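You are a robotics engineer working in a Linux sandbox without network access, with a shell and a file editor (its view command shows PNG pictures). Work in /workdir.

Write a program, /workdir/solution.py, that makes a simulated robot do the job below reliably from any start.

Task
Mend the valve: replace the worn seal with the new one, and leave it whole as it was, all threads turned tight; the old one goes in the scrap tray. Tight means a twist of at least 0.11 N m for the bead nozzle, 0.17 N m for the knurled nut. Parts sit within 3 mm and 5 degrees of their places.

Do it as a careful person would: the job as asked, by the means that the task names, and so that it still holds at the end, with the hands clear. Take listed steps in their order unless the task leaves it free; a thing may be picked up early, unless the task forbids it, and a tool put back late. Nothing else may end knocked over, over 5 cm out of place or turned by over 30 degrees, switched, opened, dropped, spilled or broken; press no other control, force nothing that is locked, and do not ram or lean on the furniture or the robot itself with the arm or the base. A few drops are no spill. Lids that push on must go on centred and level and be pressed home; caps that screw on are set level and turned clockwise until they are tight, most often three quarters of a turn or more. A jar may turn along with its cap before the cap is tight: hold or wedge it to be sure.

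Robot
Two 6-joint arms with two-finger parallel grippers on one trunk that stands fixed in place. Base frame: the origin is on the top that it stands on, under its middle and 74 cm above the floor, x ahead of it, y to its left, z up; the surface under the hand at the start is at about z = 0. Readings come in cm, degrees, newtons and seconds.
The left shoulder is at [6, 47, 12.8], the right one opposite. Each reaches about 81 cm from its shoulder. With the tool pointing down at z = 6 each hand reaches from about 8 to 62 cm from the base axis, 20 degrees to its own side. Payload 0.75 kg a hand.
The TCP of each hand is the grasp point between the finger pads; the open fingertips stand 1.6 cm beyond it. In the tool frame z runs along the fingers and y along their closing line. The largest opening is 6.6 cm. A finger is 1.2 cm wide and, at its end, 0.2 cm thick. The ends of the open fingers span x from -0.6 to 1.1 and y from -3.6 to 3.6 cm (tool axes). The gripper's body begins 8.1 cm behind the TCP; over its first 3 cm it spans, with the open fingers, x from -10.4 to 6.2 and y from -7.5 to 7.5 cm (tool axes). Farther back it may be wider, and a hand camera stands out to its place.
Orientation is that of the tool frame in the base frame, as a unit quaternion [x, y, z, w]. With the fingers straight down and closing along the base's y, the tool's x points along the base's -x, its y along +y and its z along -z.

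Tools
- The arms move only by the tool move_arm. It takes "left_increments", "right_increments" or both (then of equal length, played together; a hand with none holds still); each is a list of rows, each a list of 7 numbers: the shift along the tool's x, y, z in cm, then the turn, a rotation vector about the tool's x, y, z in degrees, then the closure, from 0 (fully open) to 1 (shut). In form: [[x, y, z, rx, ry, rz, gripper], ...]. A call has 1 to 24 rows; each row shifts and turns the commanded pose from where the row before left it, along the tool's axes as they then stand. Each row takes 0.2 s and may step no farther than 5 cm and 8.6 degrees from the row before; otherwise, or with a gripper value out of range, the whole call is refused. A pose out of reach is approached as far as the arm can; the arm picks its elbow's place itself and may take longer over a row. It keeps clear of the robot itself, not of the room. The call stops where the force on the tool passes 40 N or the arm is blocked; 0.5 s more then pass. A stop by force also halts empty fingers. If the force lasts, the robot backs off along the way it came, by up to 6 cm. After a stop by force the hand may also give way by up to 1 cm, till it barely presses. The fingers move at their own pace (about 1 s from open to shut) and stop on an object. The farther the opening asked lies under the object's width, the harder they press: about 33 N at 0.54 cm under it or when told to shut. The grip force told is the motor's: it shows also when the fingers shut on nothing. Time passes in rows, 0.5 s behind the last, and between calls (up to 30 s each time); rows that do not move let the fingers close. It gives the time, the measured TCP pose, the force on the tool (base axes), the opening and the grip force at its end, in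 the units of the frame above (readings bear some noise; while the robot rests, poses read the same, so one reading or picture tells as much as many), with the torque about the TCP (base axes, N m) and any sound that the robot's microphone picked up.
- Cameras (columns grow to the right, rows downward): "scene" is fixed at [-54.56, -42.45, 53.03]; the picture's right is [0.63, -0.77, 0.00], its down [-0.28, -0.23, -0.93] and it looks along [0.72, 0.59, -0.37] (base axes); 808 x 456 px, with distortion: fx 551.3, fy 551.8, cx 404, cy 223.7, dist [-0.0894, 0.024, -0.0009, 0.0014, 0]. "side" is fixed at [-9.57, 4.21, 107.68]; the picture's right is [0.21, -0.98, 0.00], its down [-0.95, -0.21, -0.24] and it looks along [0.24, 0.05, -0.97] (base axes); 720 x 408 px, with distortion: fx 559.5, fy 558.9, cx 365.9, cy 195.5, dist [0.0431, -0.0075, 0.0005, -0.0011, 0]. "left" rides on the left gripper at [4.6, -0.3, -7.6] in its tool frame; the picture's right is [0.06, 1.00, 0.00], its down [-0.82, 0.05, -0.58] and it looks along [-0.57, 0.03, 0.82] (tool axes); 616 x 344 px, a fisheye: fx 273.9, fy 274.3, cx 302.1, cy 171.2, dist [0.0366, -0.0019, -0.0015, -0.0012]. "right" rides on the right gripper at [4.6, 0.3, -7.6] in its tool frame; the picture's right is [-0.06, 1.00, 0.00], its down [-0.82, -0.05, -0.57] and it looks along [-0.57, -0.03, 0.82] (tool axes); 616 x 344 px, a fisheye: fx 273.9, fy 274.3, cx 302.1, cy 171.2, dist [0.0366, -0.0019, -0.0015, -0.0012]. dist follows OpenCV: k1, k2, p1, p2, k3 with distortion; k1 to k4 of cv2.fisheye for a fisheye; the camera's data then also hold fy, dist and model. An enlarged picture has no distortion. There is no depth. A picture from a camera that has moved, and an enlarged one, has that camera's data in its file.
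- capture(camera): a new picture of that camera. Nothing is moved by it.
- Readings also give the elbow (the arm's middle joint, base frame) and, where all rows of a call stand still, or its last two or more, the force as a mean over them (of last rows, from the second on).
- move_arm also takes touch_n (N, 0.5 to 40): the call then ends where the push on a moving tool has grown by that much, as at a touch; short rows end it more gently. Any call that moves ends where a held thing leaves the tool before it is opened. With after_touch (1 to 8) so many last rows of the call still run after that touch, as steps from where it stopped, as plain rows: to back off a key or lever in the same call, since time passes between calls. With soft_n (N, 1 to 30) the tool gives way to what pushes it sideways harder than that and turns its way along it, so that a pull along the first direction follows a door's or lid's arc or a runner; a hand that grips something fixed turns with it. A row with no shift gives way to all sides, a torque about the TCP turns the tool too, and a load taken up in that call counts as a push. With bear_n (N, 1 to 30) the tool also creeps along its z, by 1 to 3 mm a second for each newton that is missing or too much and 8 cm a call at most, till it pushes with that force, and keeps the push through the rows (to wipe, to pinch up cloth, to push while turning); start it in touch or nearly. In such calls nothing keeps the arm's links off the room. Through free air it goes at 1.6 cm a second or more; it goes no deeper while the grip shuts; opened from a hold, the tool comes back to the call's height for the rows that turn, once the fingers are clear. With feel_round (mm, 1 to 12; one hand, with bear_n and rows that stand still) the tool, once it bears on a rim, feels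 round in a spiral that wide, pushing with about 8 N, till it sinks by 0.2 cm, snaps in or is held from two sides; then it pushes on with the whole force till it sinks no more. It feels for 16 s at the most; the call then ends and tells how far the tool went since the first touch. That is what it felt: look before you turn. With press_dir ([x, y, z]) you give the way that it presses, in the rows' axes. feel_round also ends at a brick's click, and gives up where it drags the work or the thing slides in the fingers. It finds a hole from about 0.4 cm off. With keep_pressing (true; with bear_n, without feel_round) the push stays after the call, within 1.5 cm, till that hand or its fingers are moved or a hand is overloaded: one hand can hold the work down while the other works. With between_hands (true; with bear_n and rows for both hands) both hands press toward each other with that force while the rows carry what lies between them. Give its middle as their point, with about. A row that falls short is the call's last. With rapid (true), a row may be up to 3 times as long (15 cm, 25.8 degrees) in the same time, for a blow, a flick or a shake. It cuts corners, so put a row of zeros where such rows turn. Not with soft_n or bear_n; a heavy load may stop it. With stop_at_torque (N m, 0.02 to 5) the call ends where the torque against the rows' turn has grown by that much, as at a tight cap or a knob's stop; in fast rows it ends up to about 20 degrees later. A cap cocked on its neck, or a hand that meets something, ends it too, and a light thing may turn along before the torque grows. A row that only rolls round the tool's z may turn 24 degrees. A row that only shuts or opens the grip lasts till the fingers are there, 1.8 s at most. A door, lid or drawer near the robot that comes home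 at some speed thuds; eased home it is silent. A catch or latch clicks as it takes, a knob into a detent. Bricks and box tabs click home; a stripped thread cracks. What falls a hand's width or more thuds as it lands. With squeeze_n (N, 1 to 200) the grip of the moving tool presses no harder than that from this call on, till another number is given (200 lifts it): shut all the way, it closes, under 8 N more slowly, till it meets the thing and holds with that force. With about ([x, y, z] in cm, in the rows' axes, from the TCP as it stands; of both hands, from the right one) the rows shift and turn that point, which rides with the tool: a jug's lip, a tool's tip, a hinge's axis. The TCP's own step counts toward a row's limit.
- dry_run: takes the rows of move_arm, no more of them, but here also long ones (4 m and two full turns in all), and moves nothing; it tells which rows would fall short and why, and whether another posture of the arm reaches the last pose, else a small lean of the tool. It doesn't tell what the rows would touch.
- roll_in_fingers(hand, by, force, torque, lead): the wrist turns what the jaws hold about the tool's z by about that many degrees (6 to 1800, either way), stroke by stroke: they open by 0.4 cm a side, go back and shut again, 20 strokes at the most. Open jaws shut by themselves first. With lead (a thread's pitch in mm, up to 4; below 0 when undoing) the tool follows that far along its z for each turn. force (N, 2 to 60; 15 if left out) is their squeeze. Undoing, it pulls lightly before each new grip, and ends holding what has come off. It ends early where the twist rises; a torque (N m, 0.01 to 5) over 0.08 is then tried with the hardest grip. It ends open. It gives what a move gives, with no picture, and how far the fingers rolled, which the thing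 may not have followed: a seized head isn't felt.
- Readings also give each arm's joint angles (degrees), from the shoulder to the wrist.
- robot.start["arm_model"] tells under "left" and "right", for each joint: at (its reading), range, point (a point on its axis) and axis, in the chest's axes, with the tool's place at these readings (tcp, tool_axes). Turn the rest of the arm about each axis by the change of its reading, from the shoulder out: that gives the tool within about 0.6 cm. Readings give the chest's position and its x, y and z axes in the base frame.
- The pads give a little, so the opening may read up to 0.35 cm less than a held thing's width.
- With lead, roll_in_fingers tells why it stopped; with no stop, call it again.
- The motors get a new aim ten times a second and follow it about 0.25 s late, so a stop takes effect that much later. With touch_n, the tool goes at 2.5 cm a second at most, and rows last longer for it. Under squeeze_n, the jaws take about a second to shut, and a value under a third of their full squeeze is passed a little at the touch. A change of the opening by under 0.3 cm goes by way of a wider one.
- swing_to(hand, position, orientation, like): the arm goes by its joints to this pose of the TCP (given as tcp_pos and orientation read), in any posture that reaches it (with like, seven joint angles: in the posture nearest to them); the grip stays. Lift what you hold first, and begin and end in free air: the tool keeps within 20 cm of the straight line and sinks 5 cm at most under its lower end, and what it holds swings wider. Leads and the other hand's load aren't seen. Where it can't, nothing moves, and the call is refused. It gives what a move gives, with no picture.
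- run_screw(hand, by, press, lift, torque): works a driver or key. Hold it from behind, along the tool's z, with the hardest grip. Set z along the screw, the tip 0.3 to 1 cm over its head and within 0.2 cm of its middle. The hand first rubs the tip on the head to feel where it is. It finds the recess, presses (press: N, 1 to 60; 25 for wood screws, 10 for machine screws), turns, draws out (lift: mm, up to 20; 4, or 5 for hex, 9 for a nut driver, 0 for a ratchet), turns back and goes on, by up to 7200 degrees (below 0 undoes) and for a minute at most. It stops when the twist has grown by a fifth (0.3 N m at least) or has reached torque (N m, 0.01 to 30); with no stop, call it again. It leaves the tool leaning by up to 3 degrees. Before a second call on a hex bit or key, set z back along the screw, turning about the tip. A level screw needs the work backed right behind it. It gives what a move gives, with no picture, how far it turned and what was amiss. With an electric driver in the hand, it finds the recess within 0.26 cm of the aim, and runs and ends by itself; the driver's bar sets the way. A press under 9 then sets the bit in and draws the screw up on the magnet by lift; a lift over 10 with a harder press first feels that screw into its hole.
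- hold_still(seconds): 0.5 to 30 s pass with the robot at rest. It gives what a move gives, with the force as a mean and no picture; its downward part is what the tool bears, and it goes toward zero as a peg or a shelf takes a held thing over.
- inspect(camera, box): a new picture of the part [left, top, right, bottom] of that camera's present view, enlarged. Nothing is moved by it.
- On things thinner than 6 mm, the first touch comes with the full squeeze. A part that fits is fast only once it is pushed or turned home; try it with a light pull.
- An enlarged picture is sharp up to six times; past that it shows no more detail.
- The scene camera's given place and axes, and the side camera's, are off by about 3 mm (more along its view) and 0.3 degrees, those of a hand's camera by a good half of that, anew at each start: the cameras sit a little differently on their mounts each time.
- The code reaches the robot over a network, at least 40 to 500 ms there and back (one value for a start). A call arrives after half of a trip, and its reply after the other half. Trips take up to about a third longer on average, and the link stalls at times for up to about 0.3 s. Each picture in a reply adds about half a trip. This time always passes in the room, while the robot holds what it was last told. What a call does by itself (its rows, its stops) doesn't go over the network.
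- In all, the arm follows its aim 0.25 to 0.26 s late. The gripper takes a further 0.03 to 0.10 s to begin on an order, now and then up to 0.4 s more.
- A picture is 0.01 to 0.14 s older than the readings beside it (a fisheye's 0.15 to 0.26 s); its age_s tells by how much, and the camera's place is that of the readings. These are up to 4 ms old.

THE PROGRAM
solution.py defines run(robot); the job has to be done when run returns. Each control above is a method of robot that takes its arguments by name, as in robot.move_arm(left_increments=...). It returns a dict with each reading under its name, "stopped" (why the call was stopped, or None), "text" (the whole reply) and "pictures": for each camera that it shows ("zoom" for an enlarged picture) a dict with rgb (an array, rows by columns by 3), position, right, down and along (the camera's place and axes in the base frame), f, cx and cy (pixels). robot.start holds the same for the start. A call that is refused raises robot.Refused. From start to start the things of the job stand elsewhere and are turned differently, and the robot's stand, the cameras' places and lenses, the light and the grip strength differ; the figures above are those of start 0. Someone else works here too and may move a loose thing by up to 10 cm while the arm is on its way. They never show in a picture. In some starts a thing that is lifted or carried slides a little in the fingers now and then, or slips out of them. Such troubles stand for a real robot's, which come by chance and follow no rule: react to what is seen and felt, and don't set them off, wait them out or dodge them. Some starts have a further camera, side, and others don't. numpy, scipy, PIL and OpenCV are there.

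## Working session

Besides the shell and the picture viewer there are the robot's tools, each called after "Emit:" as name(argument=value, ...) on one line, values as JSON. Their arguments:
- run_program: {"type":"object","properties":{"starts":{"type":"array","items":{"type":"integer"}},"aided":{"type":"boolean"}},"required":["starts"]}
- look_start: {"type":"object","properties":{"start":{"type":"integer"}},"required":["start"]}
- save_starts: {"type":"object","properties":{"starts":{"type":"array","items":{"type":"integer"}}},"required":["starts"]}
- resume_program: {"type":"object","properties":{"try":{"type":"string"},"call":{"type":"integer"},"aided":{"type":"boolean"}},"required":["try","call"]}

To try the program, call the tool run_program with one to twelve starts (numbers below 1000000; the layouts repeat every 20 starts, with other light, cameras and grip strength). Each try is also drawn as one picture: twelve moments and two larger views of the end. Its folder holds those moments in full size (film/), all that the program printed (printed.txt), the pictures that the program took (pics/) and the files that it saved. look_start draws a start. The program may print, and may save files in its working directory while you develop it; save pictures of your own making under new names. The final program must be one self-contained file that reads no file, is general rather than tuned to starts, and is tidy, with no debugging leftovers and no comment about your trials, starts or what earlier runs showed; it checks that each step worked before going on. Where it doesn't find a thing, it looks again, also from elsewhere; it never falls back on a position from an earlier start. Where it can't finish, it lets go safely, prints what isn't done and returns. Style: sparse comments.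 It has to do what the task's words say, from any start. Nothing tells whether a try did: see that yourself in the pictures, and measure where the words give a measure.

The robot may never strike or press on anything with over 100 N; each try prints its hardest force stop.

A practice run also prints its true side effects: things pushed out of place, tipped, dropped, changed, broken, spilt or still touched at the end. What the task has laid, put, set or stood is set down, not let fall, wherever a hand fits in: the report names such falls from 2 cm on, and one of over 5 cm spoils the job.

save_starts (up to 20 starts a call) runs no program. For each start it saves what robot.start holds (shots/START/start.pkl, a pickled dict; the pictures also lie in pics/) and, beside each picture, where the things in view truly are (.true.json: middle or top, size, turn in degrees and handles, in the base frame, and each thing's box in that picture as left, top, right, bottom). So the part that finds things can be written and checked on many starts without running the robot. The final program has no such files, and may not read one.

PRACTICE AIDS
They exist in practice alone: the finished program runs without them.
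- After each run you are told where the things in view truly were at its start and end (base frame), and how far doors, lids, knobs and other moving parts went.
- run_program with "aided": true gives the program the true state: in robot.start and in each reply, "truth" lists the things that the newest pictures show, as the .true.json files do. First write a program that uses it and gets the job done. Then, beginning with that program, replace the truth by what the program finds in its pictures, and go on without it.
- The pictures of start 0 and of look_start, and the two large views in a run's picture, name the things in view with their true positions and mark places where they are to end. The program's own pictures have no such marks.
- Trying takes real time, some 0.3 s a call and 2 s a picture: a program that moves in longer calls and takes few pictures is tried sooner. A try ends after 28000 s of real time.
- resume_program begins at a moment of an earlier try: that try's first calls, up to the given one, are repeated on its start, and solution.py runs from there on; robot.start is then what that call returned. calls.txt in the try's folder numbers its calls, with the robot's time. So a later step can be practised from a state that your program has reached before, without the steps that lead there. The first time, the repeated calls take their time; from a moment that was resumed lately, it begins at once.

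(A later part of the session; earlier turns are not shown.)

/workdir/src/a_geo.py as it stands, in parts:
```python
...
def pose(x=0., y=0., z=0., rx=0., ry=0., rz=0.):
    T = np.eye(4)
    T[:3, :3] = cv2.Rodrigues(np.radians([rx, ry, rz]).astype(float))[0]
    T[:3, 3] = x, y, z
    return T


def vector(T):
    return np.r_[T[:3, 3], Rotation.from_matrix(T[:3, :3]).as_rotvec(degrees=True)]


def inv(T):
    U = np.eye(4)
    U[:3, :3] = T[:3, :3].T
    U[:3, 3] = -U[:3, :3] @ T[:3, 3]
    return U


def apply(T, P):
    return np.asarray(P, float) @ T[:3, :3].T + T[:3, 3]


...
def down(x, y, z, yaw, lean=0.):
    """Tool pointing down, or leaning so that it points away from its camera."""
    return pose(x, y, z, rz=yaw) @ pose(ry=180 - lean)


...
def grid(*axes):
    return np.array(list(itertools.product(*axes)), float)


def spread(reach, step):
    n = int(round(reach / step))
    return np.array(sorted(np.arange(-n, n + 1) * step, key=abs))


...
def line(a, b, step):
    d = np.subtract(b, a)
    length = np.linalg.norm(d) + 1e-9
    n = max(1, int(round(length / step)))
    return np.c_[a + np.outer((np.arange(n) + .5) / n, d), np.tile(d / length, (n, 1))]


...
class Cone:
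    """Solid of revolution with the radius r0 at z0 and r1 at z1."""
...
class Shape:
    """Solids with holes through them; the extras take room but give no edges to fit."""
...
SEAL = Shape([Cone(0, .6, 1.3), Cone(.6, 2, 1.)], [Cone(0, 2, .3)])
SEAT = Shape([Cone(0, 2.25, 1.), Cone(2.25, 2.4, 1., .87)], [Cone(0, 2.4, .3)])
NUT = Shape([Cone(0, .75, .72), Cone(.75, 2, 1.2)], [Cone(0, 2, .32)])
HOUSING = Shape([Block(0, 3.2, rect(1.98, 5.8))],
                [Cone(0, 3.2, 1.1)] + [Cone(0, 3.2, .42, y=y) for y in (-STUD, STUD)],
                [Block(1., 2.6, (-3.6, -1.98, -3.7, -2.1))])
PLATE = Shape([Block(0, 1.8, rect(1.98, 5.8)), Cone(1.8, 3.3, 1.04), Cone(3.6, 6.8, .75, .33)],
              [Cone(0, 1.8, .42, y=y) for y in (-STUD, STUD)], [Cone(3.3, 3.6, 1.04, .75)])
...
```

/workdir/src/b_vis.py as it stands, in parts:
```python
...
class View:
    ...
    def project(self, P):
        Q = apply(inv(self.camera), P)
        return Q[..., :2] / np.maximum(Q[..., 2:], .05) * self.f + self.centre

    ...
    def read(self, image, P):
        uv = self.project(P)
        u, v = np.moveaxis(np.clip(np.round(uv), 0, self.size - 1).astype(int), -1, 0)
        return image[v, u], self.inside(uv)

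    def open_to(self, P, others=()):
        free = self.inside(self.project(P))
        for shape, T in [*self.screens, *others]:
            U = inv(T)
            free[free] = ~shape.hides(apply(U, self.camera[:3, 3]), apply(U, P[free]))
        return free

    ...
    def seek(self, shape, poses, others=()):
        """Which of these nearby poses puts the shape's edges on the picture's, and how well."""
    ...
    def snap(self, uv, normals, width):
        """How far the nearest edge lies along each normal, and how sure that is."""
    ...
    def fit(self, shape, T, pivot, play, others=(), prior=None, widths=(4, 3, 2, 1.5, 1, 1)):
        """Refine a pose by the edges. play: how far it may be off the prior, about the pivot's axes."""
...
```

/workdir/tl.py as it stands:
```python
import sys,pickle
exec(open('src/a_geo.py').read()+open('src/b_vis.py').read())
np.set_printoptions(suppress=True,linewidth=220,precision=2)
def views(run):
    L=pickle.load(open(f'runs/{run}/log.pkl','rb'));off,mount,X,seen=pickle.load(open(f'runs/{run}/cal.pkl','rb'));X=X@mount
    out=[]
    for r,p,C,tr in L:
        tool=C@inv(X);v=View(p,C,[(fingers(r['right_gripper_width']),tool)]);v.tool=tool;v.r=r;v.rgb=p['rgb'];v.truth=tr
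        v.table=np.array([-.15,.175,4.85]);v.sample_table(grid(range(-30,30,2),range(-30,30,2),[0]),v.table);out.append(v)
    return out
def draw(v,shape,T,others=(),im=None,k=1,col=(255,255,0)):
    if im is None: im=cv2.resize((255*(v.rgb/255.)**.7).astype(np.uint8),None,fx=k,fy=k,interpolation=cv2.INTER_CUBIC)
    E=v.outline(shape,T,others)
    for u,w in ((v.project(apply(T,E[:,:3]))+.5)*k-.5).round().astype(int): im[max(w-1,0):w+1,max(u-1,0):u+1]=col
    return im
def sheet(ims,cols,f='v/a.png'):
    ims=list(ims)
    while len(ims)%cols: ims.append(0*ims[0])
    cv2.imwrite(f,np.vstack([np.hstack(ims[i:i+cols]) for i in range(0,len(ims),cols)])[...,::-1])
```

View /workdir/start0/pics/000_scene.png

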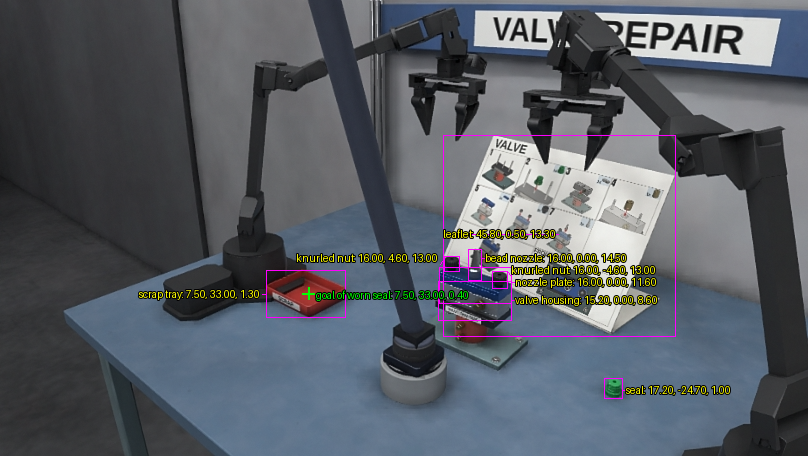

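```bash
cd /workdir && cat t9.py && python3 t9.py 2>&1 | head -120; cat shots/9/pics/000_scene.true.json | head -80; ls runs
```

```text
exec(open('tl.py').read())
for run in ['010','011','012','013','014','017','018','019','020']:
    for i,v in enumerate(views(run+'_start9')):
        print(run,i,v.tool[:3,3],round(heading(v.tool)),v.r['right_gripper_width'],v.r['right_grip_force'],v.f,[(t['name'],(np.array(t['centre'])-[26,-5,0]).round(1).tolist(),t['tilt']) for t in (v.truth or []) if 'centre' in t and np.linalg.norm(np.array(t['centre'])-[26,-5,0]-v.tool[:3,3])<2.5 and v.r['right_grip_force']>5])
010 0 [-10.    -9.41   5.49] 90 3.61 0.0 450.8 []
010 1 [-0.01  4.59 16.93] 41 0.07 0.2 450.8 []
010 2 [ -9.86 -13.33   5.04] 90 3.59 0.1 450.8 []
010 3 [-0.03 -0.02 21.15] 90 5.39 0.1 450.8 []
010 4 [ 0.16  0.27 12.11] 90 5.39 0.1 450.8 []
010 5 [ 0.    0.31 12.16] 90 3.99 22.4 450.8 [('nozzle plate', [0.1, 0.0, 11.6], 0), ('bead nozzle', [0.1, 0.0, 14.5], 0)]
010 6 [-0.03  0.16 13.7 ] 89 4.0 22.8 450.8 [('nozzle plate', [0.0, 0.1, 12.5], 6), ('bead nozzle', [0.0, 0.3, 15.4], 6)]
010 7 [ 0.01  0.43 17.55] 89 1.03 23.3 450.8 [('bead nozzle', [0.0, 0.3, 15.4], 5)]
011 0 [ -9.95 -13.4    5.38] 90 3.58 0.0 450.8 []
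011 1 [ 0.19 -0.27 21.29] 90 5.34 0.1 450.8 []
011 2 [-0.09  0.17 13.95] 90 3.99 23.3 450.8 [('nozzle plate', [-0.1, 0.0, 13.4], 1), ('bead nozzle', [0.0, 0.0, 16.4], 1)]
011 3 [ 0.01  0.27 16.76] 90 3.99 23.2 450.8 [('nozzle plate', [0.0, 0.1, 16.2], 1), ('bead nozzle', [0.0, 0.1, 19.2], 1)]
011 4 [  6.79 -19.35   5.13] 90 5.37 0.0 450.8 []
011 5 [-0.04 -3.34 20.37] 90 5.37 0.1 450.8 []
011 6 [-3.01 -0.33 18.26] 0 5.37 0.0 450.8 []
011 7 [ 0.1   0.1  15.52] 90 3.38 0.0 450.8 []
012 0 [ 0.1   0.2  11.79] 90 3.36 0.1 450.8 []
012 1 [ 0.03  0.17 11.76] 90 1.93 13.0 450.8 [('needle seat', [0.1, 0.0, 10.2], 0)]
012 2 [ 0.09  0.12 13.62] 90 1.93 12.8 450.8 [('needle seat', [0.1, -0.1, 12.1], 1)]
012 3 [ -9.93 -17.41   6.26] 90 3.46 0.0 450.8 []
012 4 [-0.06 -0.01 18.15] 90 5.44 0.1 450.8 []
012 5 [-0.    0.24  9.15] 90 3.98 32.8 450.8 [('valve housing', [-0.7, 0.0, 8.6], 0), ('worn seal', [0.1, 0.0, 8.0], 0)]
012 6 [ 0.02  0.2  14.35] 89 3.98 33.5 450.8 [('valve housing', [-0.8, 0.0, 13.8], 2)]
012 7 [ 0.1   0.31 15.89] 89 3.98 33.2 450.8 [('valve housing', [-0.7, 0.1, 15.4], 2)]
012 8 [  1.99 -19.25   5.29] 90 5.35 0.2 450.8 []
012 9 [ 0.17 -3.29 18.18] 90 5.35 0.0 450.8 []
012 10 [-3.93 -0.28 16.28] 0 5.35 0.0 450.8 []
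012 11 [-0.02 -0.01 13.21] 90 3.59 0.1 450.8 []
013 0 [0.1  0.2  9.26] 90 3.57 0.0 450.8 []
013 1 [-0.03  0.13  9.16] 90 1.95 13.1 450.8 [('worn seal', [0.0, 0.0, 8.0], 0)]
013 2 [ 0.03  0.12 12.76] 89 1.95 11.9 450.8 [('worn seal', [0.0, 0.0, 11.6], 1)]
013 3 [-9.71 -1.46  5.36] 90 3.63 0.1 450.8 []
013 4 [ -3.49 -18.82  16.41] 90 3.63 0.0 450.8 []
013 5 [ -3.54 -18.72   7.86] 90 3.63 0.0 450.8 []
013 6 [ -3.66 -18.61   2.36] 90 3.63 0.1 450.8 []
013 7 [ -3.67 -18.6    2.34] 90 1.9 12.6 450.8 [('seal', [-3.8, -18.8, 1.0], 0)]
013 8 [ -3.65 -18.78  17.02] 90 1.9 12.9 450.8 [('seal', [-3.9, -18.9, 15.7], 1)]
013 9 [ 0.21  0.   17.52] 90 1.9 12.6 450.8 [('seal', [0.2, -0.2, 16.1], 1)]
013 10 [ 0.09  0.19 13.91] 90 1.9 12.5 450.8 [('seal', [0.1, 0.0, 12.5], 0)]
013 11 [-0.02  0.19  9.83] 91 1.9 13.0 450.8 [('seal', [0.0, 0.0, 8.4], 2)]
013 12 [ 0.14  0.01 16.39] 90 3.58 0.0 450.8 []
013 13 [  1.91 -19.56  17.32] 90 5.39 0.2 450.8 []
014 0 [  2.27 -18.91   8.74] 90 4.74 0.1 450.8 []
014 1 [  2.12 -19.01   2.36] 90 4.74 0.1 450.8 []
014 2 [  2.1  -19.07   2.29] 90 3.95 32.9 450.8 [('valve housing', [1.2, -19.3, 1.6], 0)]
014 3 [  2.09 -19.12  18.48] 90 3.95 33.1 450.8 [('valve housing', [1.0, -19.3, 17.8], 1)]
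014 4 [-0.01  0.12 19.05] 90 3.95 32.7 450.8 [('valve housing', [-0.8, -0.1, 18.3], 1)]
014 5 [ 0.11  0.28 16.17] 90 3.95 32.5 450.8 [('valve housing', [-0.7, 0.1, 15.4], 0)]
014 6 [ 0.06  0.22 14.37] 90 3.95 33.0 450.8 [('valve housing', [-0.7, 0.0, 13.6], 0)]
017 0 [ 0.07  0.18 14.74] 90 3.94 32.9 1939.8 [('valve housing', [-0.7, -0.1, 13.9], 0)]
017 1 [ 0.01  0.26 13.79] 90 3.94 32.6 1939.8 [('valve housing', [-0.8, 0.0, 13.0], 0)]
017 2 [-0.03  0.32  9.4 ] 90 3.94 32.7 450.8 [('seal', [0.0, 0.0, 8.0], 0), ('valve housing', [-0.8, 0.1, 8.6], 0)]
018 0 [ 0.13  0.2  16.01] 90 5.36 0.0 450.8 []
018 1 [ -9.77 -17.04   8.6 ] 90 3.36 0.0 450.8 []
018 2 [ -9.79 -17.13   2.86] 90 3.36 0.0 450.8 []
018 3 [ -9.79 -17.2    2.74] 90 1.94 12.5 450.8 [('needle seat', [-9.9, -17.3, 1.2], 0)]
018 4 [ -9.65 -17.33  17.7 ] 90 1.94 12.5 450.8 [('needle seat', [-9.9, -17.3, 16.2], 0)]
018 5 [ 0.08  0.14 18.12] 90 1.94 12.2 450.8 [('needle seat', [0.0, 0.0, 16.6], 0)]
018 6 [-0.03  0.18 14.62] 90 1.94 11.9 450.8 [('needle seat', [0.0, 0.0, 13.1], 0)]
018 7 [ 0.04  0.14 12.88] 90 1.94 12.1 450.8 [('needle seat', [0.0, 0.0, 11.4], 1)]
019 0 [-0.    0.15 12.19] 90 1.93 12.7 450.8 [('needle seat', [0.0, -0.2, 11.2], 13)]
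019 1 [ 0.1   0.18 18.42] 90 3.43 0.1 450.8 []
019 2 [  7.4  -19.04   9.81] 90 5.08 0.1 450.8 []
019 3 [  7.4  -19.29   1.77] 89 5.02 0.0 450.8 []
019 4 [  7.42 -19.33   1.76] 89 3.96 33.2 450.8 [('nozzle plate', [7.3, -19.4, 1.4], 0)]
019 5 [  7.36 -19.27  18.54] 90 3.96 33.1 450.8 [('nozzle plate', [7.1, -19.2, 18.1], 1)]
019 6 [-0.03  0.15 19.33] 90 3.96 32.2 450.8 [('nozzle plate', [-0.1, 0.2, 18.8], 0), ('bead nozzle', [-0.1, 0.2, 21.7], 0)]
019 7 [-0.02  0.29 15.85] 90 3.96 33.3 450.8 [('nozzle plate', [-0.1, 0.3, 15.3], 0), ('bead nozzle', [0.0, 0.3, 18.2], 0)]
019 8 [-0.07  0.19 15.16] 90 3.96 32.7 450.8 [('nozzle plate', [-0.1, 0.2, 14.6], 1), ('bead nozzle', [-0.1, 0.3, 17.6], 1)]
020 0 [-0.05 -4.53 15.67] 145 2.39 19.2 450.8 [('knurled nut', [-0.1, -4.6, 14.5], 0)]
020 1 [ 0.04 -4.59 14.75] 145 2.39 19.4 450.8 [('knurled nut', [0.0, -4.6, 13.6], 0)]
{"time_s": 0.0, "things": [{"name": "seal", "centre": [22.3, -23.8, 1.0], "size": [2.6, 2.6, 2.0], "yaw": 19.0, "tilt": 0, "foot_top_z": [0.0, 2.0], "box": [579, 372, 598, 392]}, {"name": "valve housing", "centre": [25.2, -5.0, 8.6], "size": [11.6, 5.6, 3.2], "yaw": -90.0, "tilt": 0, "foot_top_z": [7.0, 10.2], "box": [457, 279, 531, 316]}, {"name": "nozzle plate", "centre": [26.0, -5.0, 11.6], "size": [11.6, 4.0, 2.7], "yaw": -90.0, "tilt": 0, "foot_top_z": [10.2, 12.9], "box": [458, 264, 532, 296]}, {"name": "bead nozzle", "centre": [26.0, -5.0, 14.5], "size": [2.1, 2.1, 5.0], "yaw": -90.0, "tilt": 0, "foot_top_z": [12.0, 17.0], "box": [488, 244, 501, 275]}, {"name": "knurled nut", "centre": [26.0, -0.4, 13.0], "size": [2.5, 2.5, 2.0], "yaw": -90.0, "tilt": 0, "foot_top_z": [12.0, 14.0], "box": [464, 254, 479, 268]}, {"name": "knurled nut", "centre": [26.0, -9.6, 13.0], "size": [2.5, 2.5, 2.0], "yaw": -90.0, "tilt":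 0, "foot_top_z": [12.0, 14.0], "box": [512, 266, 528, 282]}, {"name": "scrap tray", "top": [17.5, 28.0, 0.4], "size": [12.2, 9.2], "yaw": -90.0}, {"name": "leaflet", "centre": [46.2, -10.1, 13.3], "size": [42.0, 19.3, 26.5], "yaw": -97.0, "tilt": 0, "foot_top_z": [0.0, 26.5], "box": [455, 155, 716, 369]}, {"name": "scrap tray", "centre": [17.5, 28.0, 1.3], "size": [13.0, 10.0, 2.5], "yaw": -90.0, "tilt": 0, "foot_top_z": [0.0, 2.5], "box": [284, 277, 364, 320]}]}002_start12
003_start9
004_start9
005_start9
006_start9
007_start9
008_start9
009_start9
010_start9
011_start9
012_start9
013_start9
014_start9
015_start9
016_start9
017_start9
018_start9
019_start9
020_start9
021_start9
022_start9
```

```bash
cd /workdir && cat > t10.py <<'E'
exec(open('tl.py').read())
import time
cases=[('010',5,PLATE,1.9,'plate'),('010',6,PLATE,1.9,'plate'),('019',5,PLATE,1.8,'plate'),('019',8,PLATE,1.8,'plate'),
('012',2,SEAT,2.8,'seat'),('018',4,SEAT,2.75,'seat'),('018',6,SEAT,2.75,'seat'),('019',0,SEAT,2.75,'seat'),
('012',7,HOUSING,2.2,'h'),('014',3,HOUSING,2.3,'h'),('014',6,HOUSING,2.3,'h'),('013',2,SEAL,2.2,'s'),('013',8,SEAL,2.35,'s'),('013',10,SEAL,2.35,'s'),('020',0,NUT,2.1,'n'),('020',1,NUT,2.1,'n')]
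ims=[];cache={}
for run,i,S,h,n in cases:
    if run not in cache: cache={run:views(run+'_start9')}
    v=cache[run][i];t0=time.time()
    G=inv(down(0,0,h,90))@pose(0,-.25)   # part in tool
    T=v.tool@G
    pivot=v.tool
    poses=[v.tool@pose(x,0,z,ry=a)@G for x,z,a in grid(spread(.6,.15),spread(.6,.15),spread(16,4))]
    T1,s=v.seek(S,poses)
    T2,q=v.fit(S,T1,pivot,[1,.15,1,.7,15,1],prior=T)
    print(run,i,n,'seek',vector(inv(v.tool)@T1@inv(G)),round(s,2),'fit',vector(inv(v.tool)@T2@inv(G)),round(q,2),'world',vector(T2),round(time.time()-t0,2))
    ims.append(cv2.resize(draw(v,S,T2),(450,450),interpolation=cv2.INTER_AREA))
sheet(ims,4)
E
python3 t10.py
```

```text
010 5 plate seek [ 0.   -0.    0.15  0.    0.   -0.  ] 0.28 fit [0.04 0.08 0.02 0.39 0.02 0.09] 0.75 world [-0.07  0.02 10.24 -0.13 -0.28 -0.12] 0.7
010 6 plate seek [-0.3 -0.   0.6 -0.  -0.   0. ] 0.29 fit [-0.26  0.07  0.67 -0.15  4.13  0.06] 0.74 world [-0.14 -0.02 11.15 -5.41  0.92 -0.63] 0.67
019 5 plate seek [-0.15 -0.   -0.3  -0.   -4.    0.  ] 0.29 fit [-0.29  0.09  0.11  0.22 -0.46  0.03] 0.77 world [  7.23 -19.23  16.63  -0.04   1.09  -0.32] 0.56
019 8 plate seek [-0.45  0.    0.45 -0.   -0.    0.  ] 0.28 fit [-0.29  0.09  0.12  0.11  0.15  0.08] 0.75 world [-0.16  0.22 13.25 -0.37 -0.05  0.06] 0.59
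012 2 seat seek [-0.45 -0.    0.45 -0.    4.    0.  ] 0.34 fit [-0.4   0.04  0.32 -0.76  4.11  0.06] 0.69 world [-0.04  0.01 10.53 -5.19  1.68 -0.21] 0.37
018 4 seat seek [-0.15  0.    0.    0.    0.   -0.  ] 0.34 fit [-0.09  0.09 -0.07 -0.06 -1.2   0.02] 0.78 world [ -9.75 -17.47  15.01   0.41   0.03  -0.45] 0.33
018 6 seat seek [-0.15  0.    0.   -0.    0.    0.  ] 0.33 fit [-0.1   0.09 -0.05 -0.18 -0.99  0.01] 0.78 world [-0.12  0.07 11.92  0.89  0.03 -0.16] 0.34
019 0 seat seek [  0.3   0.   -0.3   0.  -12.   -0. ] 0.35 fit [  0.46   0.1   -0.6    0.86 -12.28   0.21] 0.77 world [-0.07  0.02 10.05 11.99 -0.55  0.08] 0.33
012 7 h seek [ 0.15  0.   -0.3   0.    0.    0.  ] 0.25 fit [ 0.01  0.08 -0.14  1.53  0.57 -0.56] 0.61 world [ 0.05 -0.05 13.84 -2.85 -0.65 -0.22] 0.43
014 3 h seek [ 0.15 -0.   -0.15  0.   -0.   -0.  ] 0.31 fit [ 0.02  0.06  0.01  0.9   0.5  -0.15] 0.65 world [  2.04 -19.46  16.18  -1.49  -0.38  -0.04] 0.47
014 6 h seek [ 0.15  0.   -0.15  0.   -0.   -0.  ] 0.27 fit [-0.02  0.08  0.07  0.7  -0.14  0.05] 0.77 world [ 0.02 -0.02 11.99 -0.25 -0.78  0.29] 0.48
013 2 s seek [-0.45 -0.    0.45 -0.    4.    0.  ] 0.26 fit [-0.35  0.08  0.3  -0.11  3.68  0.03] 0.64 world [-0.09  0.01 10.28 -5.35  0.89 -0.75] 0.46
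013 8 s seek [-0.15  0.    0.3   0.    0.   -0.  ] 0.35 fit [-0.04  0.08  0.14 -0.26 -1.    0.01] 0.71 world [ -3.77 -18.98  14.52   0.23   0.85  -0.46] 0.45
013 10 s seek [-0.3   0.    0.45  0.    4.   -0.  ] 0.32 fit [-0.24  0.07  0.36 -0.4   3.95  0.04] 0.7 world [ 0.    0.01 11.22 -4.13  0.56 -0.09] 0.45
020 0 n seek [-0.6 -0.   0.6  0.  -4.   0. ] 0.32 fit [-0.37  0.07  0.18  0.16  2.53  0.01] 0.76 world [-0.1  -4.56 13.4  -2.12 -1.46 54.8 ] 0.45
020 1 n seek [-0.6  0.   0.6 -0.  -4.   0. ] 0.33 fit [-0.36  0.06  0.2  -0.01  2.69  0.01] 0.74 world [ 0.   -4.61 12.46 -2.01 -1.86 54.61] 0.36
```

View /workdir/v/a.png

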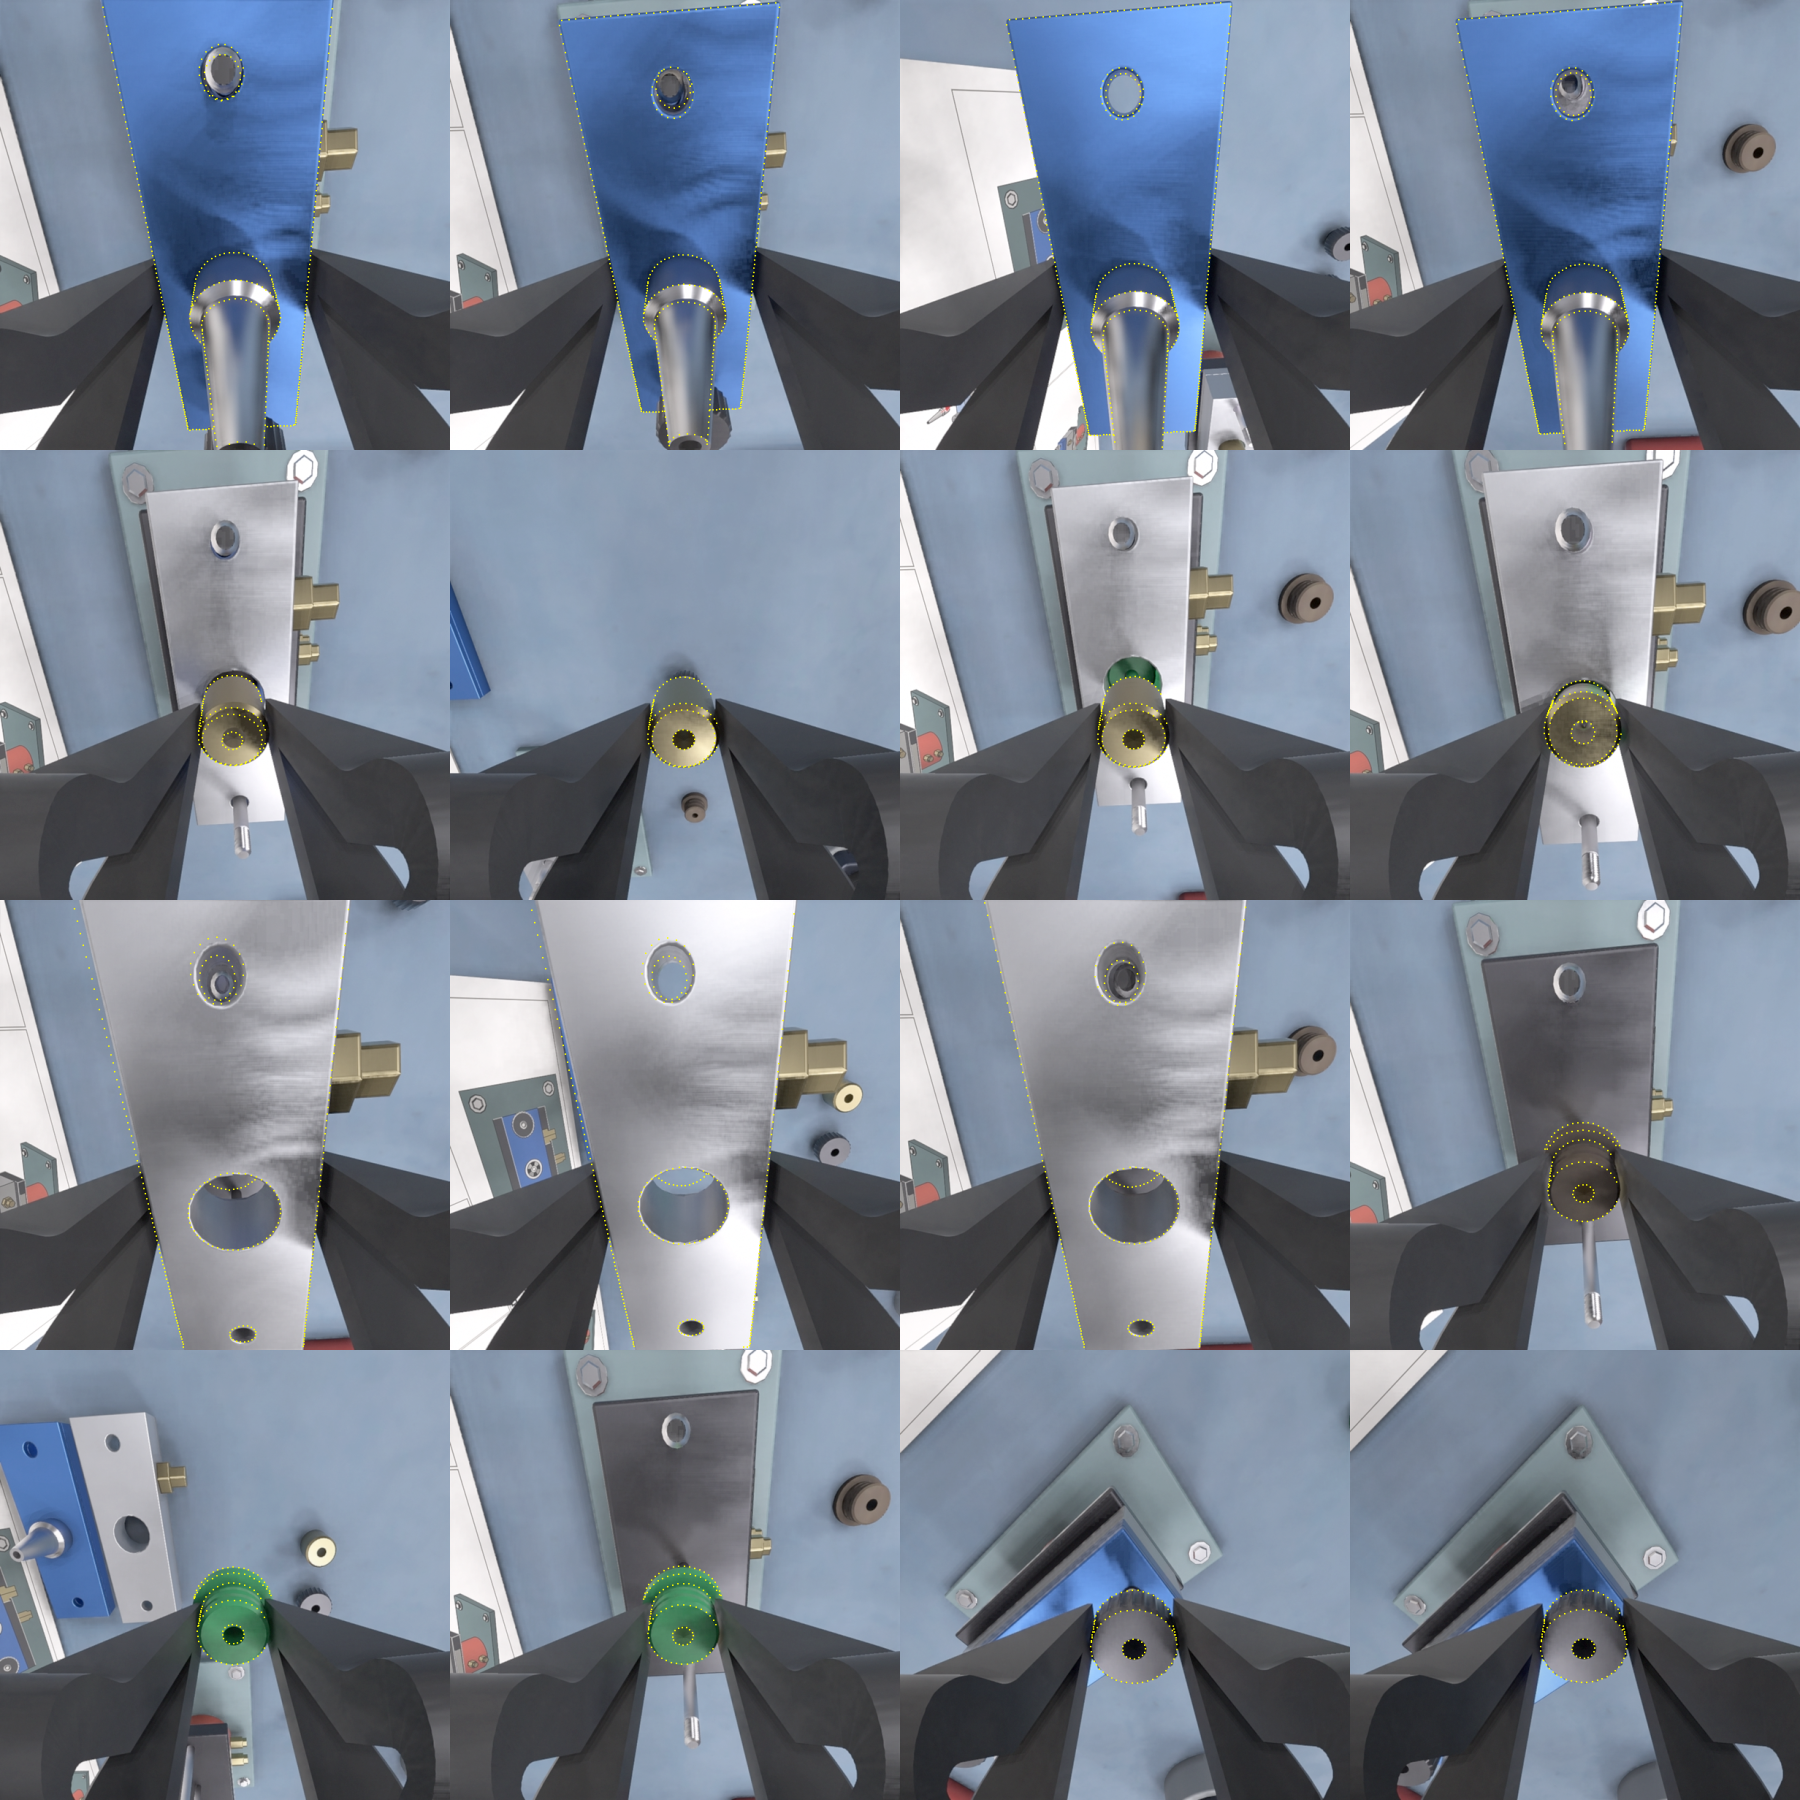

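```bash
cd /workdir && cat > t11.py <<'E'
exec(open('tl.py').read())
cases=[('018',4,SEAT,2.75),('018',6,SEAT,2.75),('013',8,SEAL,2.35),('013',10,SEAL,2.35),('020',0,NUT,2.1),('013',5,SEAL,0),('018',1,SEAT,0),('010',0,NUT,0),('013',3,SEAL,0)]
ims=[];cache={}
for run,i,S,h in cases:
    if run not in cache: cache={run:views(run+'_start9')}
    v=cache[run][i]
    c=v.project(np.r_[v.tool[:2,3],v.tool[2,3]-1.2 if h else 1]).astype(int)
    crop=v.rgb[c[1]-90:c[1]+90,c[0]-90:c[0]+90]
    ims.append(cv2.resize((255*(crop/255.)**.7).astype(np.uint8),(540,540),interpolation=cv2.INTER_CUBIC))
sheet(ims,3)
E
python3 t11.py
```

```text
(no output)
```

View /workdir/v/a.png

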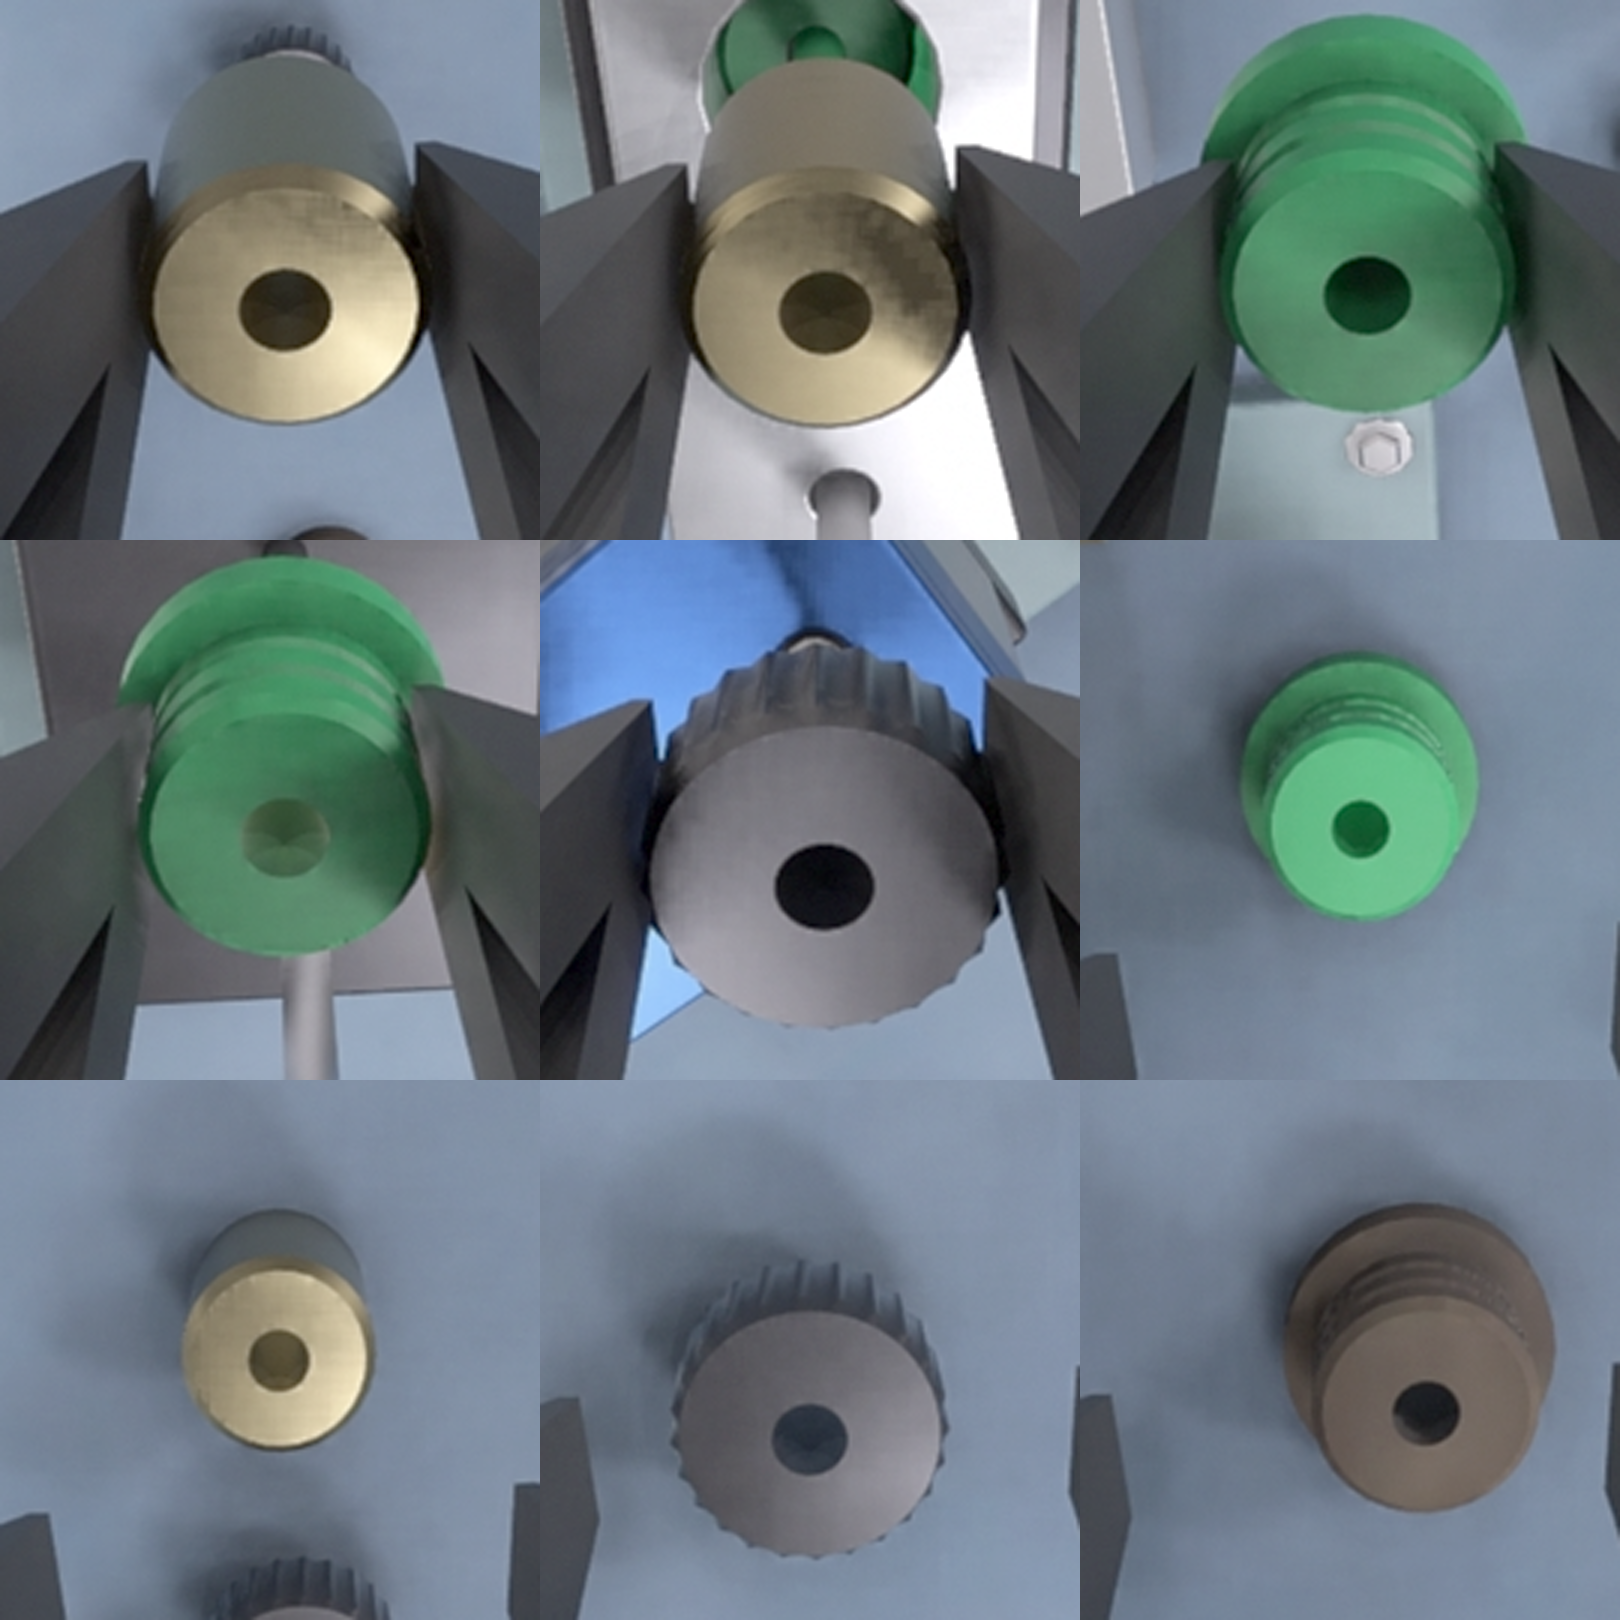

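```bash
cd /workdir && cat > t12.py <<'E'
exec(open('tl.py').read())
import sys
cache={}
def get(run,i):
    if run not in cache: cache[run]=views(run+'_start9')
    return cache[run][i]
def joint(make,d0,cases,dplay=.1):
    d=np.array(d0,float);S=make(d);vs=[];Ts=[];pri=[]
    for run,i,T in cases:
        v=get(run,i)
        if np.isscalar(T): T=pose(*(v.tool@inv(down(0,0,T,90))@pose(0,-.25))[:3,3],rz=0)
        T1,s=v.seek(S,[pose(x,y)@T for x,y in grid(spread(.6,.05),spread(.6,.05))])
        vs.append(v);pri.append(T1);Ts.append(np.zeros(6))
    X=np.array(Ts);n=len(d)
    for width in (3,2,1.5,1,1,1,1):
        H=np.zeros((n+6*len(vs),)*2);b=np.zeros(len(H));S=make(d);qs=[]
        for k,v in enumerate(vs):
            T=pri[k]@pose(*X[k]);eye=apply(inv(T),v.camera[:3,3])
            def E_(S):
                out=[]
                for s in [*S.sharp,*S.holes]:
                    if isinstance(s,Cone):
                        a=np.linspace(0,2*np.pi,72,endpoint=False)
                        for z,r in ((s.z0,s.r0),(s.z1,s.r1)): out.append(np.c_[s.x+r*np.cos(a),s.y+r*np.sin(a),z+0*a,-np.sin(a),np.cos(a),0*a])
                    else:
                        C=s.corners
                        for i in range(4):
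                            for a,b_ in ((i,(i+1)%4),(i+4,(i+1)%4+4),(i,i+4)): out.append(line(C[a],C[b_],np.linalg.norm(C[a]-C[b_])/30))
                return np.vstack(out)
            E=E_(S);ok=v.open_to(apply(T,E[:,:3]),[(S,T)]);E=E[ok]
            uv=v.project(apply(T,E[:,:3]));N=(v.project(apply(T,E[:,:3]+.01*E[:,3:]))-uv)[:,::-1]*(-1,1);N/=np.linalg.norm(N,axis=1)[:,None]
            miss,sure=v.snap(uv,N,width);qs.append(sure.mean())
            J=np.zeros((len(H),len(E)))
            for j in range(n): J[j]=((v.project(apply(T,E_(make(d+np.eye(n)[j]*1e-3))[ok,:3]))-uv)*N).sum(1)/1e-3
            for j in range(6): J[n+6*k+j]=((v.project(apply(pri[k]@pose(*(X[k]+np.eye(6)[j]*1e-3)),E[:,:3]))-uv)*N).sum(1)/1e-3
            W=J*sure;H+=W@J.T;b+=W@miss
        st=np.r_[np.ones(n)/dplay**2,np.tile(1/np.array([1,1,.05,.3,.3,3])**2,len(vs))]
        x=np.r_[d-d0,X.ravel()];x=x+np.linalg.solve(H+np.diag(st),b-st*x);d=d0+x[:n];X=x[n:].reshape(-1,6)
    print('dims',d.round(3).tolist())
    ims=[];S=make(d)
    for k,v in enumerate(vs):
        T=pri[k]@pose(*X[k]);print(cases[k][:2],X[k],vector(T),round(qs[k],2))
        c=(v.project(apply(T,S.corners.mean(0)))*3).astype(int);im=draw(v,S,T,k=3);im=np.pad(im,((300,300),(300,300),(0,0)))[c[1]+30:c[1]+570,c[0]+30:c[0]+570];ims.append(im)
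    return ims
if __name__=='__main__':
  ims=joint(lambda d:Shape([Cone(0,d[0],d[3]),Cone(d[0],2.4,d[3],d[1])],[Cone(2.3,2.4,d[2])]),[2.28,.88,.3,1],
   [('018',1,pose(-9.8,-17.3)),('018',2,pose(-9.8,-17.3)),('018',3,pose(-9.8,-17.3)),('012',3,pose(-9.8,-17.3)),('018',4,2.74),('018',5,2.74),('018',6,2.74)])[:3]
  ims+=joint(lambda d:Shape([Cone(0,d[4],d[5]),Cone(d[4],d[0],d[3]),Cone(d[0],2,d[3],d[1])],[Cone(1.9,2,d[2])]),[1.88,.9,.3,1,.4,1.3],
   [('013',5,pose(-3.7,-18.8)),('013',6,pose(-3.7,-18.8)),('013',7,pose(-3.7,-18.8)),('013',3,pose(-9.7,-1.6)),('013',8,2.34),('013',10,2.34),('013',2,2.16),('013',0,pose(0,0,7))])[:3]
  ims+=joint(lambda d:Shape([Cone(d[0],2,d[3],d[1])],[Cone(1.9,2,d[2])]),[.9,1.12,.32,1.2],
   [('020',0,2.2),('020',1,2.2),('010',0,pose(-10,-9.6)),('010',2,pose(-9.9,-13.5))])[:3]
  sheet(ims,3)
E
python3 t12.py
```

```text
dims [2.231, 0.892, 0.318, 1.002]
('018', 1) [-0.04  0.05 -0.06  0.19  0.04  0.  ] [ -9.84 -17.35  -0.06   0.19   0.04   0.  ] 0.81
('018', 2) [ 0.01  0.01 -0.01  0.3   0.11 -0.  ] [ -9.94 -17.29  -0.01   0.3    0.11  -0.  ] 0.81
('018', 3) [-0.03  0.06 -0.02  0.38  0.14  0.  ] [ -9.88 -17.29  -0.02   0.38   0.14   0.  ] 0.8
('012', 3) [-0.02  0.01 -0.04  0.19  0.06 -0.  ] [ -9.87 -17.29  -0.04   0.19   0.06  -0.  ] 0.81
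('018', 4) [ 0.01  0.02  0.    0.03 -0.   -0.  ] [ -9.74 -17.45  14.96   0.03  -0.    -0.  ] 0.79
('018', 5) [ 0.01  0.02 -0.    0.5  -0.15  0.  ] [-0.    0.04 15.38  0.5  -0.15  0.  ] 0.81
('018', 6) [ 0.01  0.01  0.01  0.45 -0.05 -0.  ] [-0.11  0.08 11.88  0.45 -0.05 -0.  ] 0.79
dims [1.856, 0.911, 0.297, 1.001, 0.535, 1.307]
('013', 5) [ 0.03  0.02 -0.09  0.18  0.11  0.  ] [ -3.62 -18.83  -0.09   0.18   0.11   0.  ] 0.76
('013', 6) [ 0.03  0.03 -0.01  0.27 -0.05 -0.  ] [ -3.67 -18.82  -0.01   0.27  -0.05  -0.  ] 0.78
('013', 7) [-0.01  0.04 -0.    0.32 -0.03 -0.  ] [ -3.76 -18.81  -0.     0.32  -0.03  -0.  ] 0.77
('013', 3) [-0.04 -0.03  0.1   0.29 -0.04 -0.  ] [-10.34  -1.23   0.1    0.29  -0.04  -0.  ] 0.77
('013', 8) [ 0.01  0.   -0.01 -0.13  0.49  0.  ] [ -3.76 -19.    14.67  -0.13   0.49   0.  ] 0.77
('013', 10) [ 0.01  0.04 -0.01  0.24 -0.09 -0.  ] [ 0.   -0.03 11.56  0.24 -0.09 -0.  ] 0.73
('013', 2) [-0.03 -0.02  0.02 -0.56  0.21 -0.  ] [-0.08 -0.02 10.62 -0.56  0.21 -0.  ] 0.68
('013', 0) [ 0.01 -0.01  0.03  0.32 -0.02 -0.  ] [-0.14  0.04  7.03  0.32 -0.02 -0.  ] 0.69
dims [0.769, 1.173, 0.34, 1.236]
('020', 0) [-0.02  0.03 -0.02  0.09  0.14  0.  ] [-0.16 -4.53 13.45  0.09  0.14  0.  ] 0.8
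('020', 1) [-0.01  0.02 -0.03  0.03  0.04  0.  ] [-0.06 -4.6  12.51  0.03  0.04  0.  ] 0.8
('010', 0) [0.03 0.04 0.01 0.03 0.06 0.  ] [-9.92 -8.96  0.01  0.03  0.06  0.  ] 0.78
('010', 2) [-0.07 -0.14  0.   -0.    0.   -0.  ] [ -9.42 -13.49   0.    -0.     0.    -0.  ] 0.02
```

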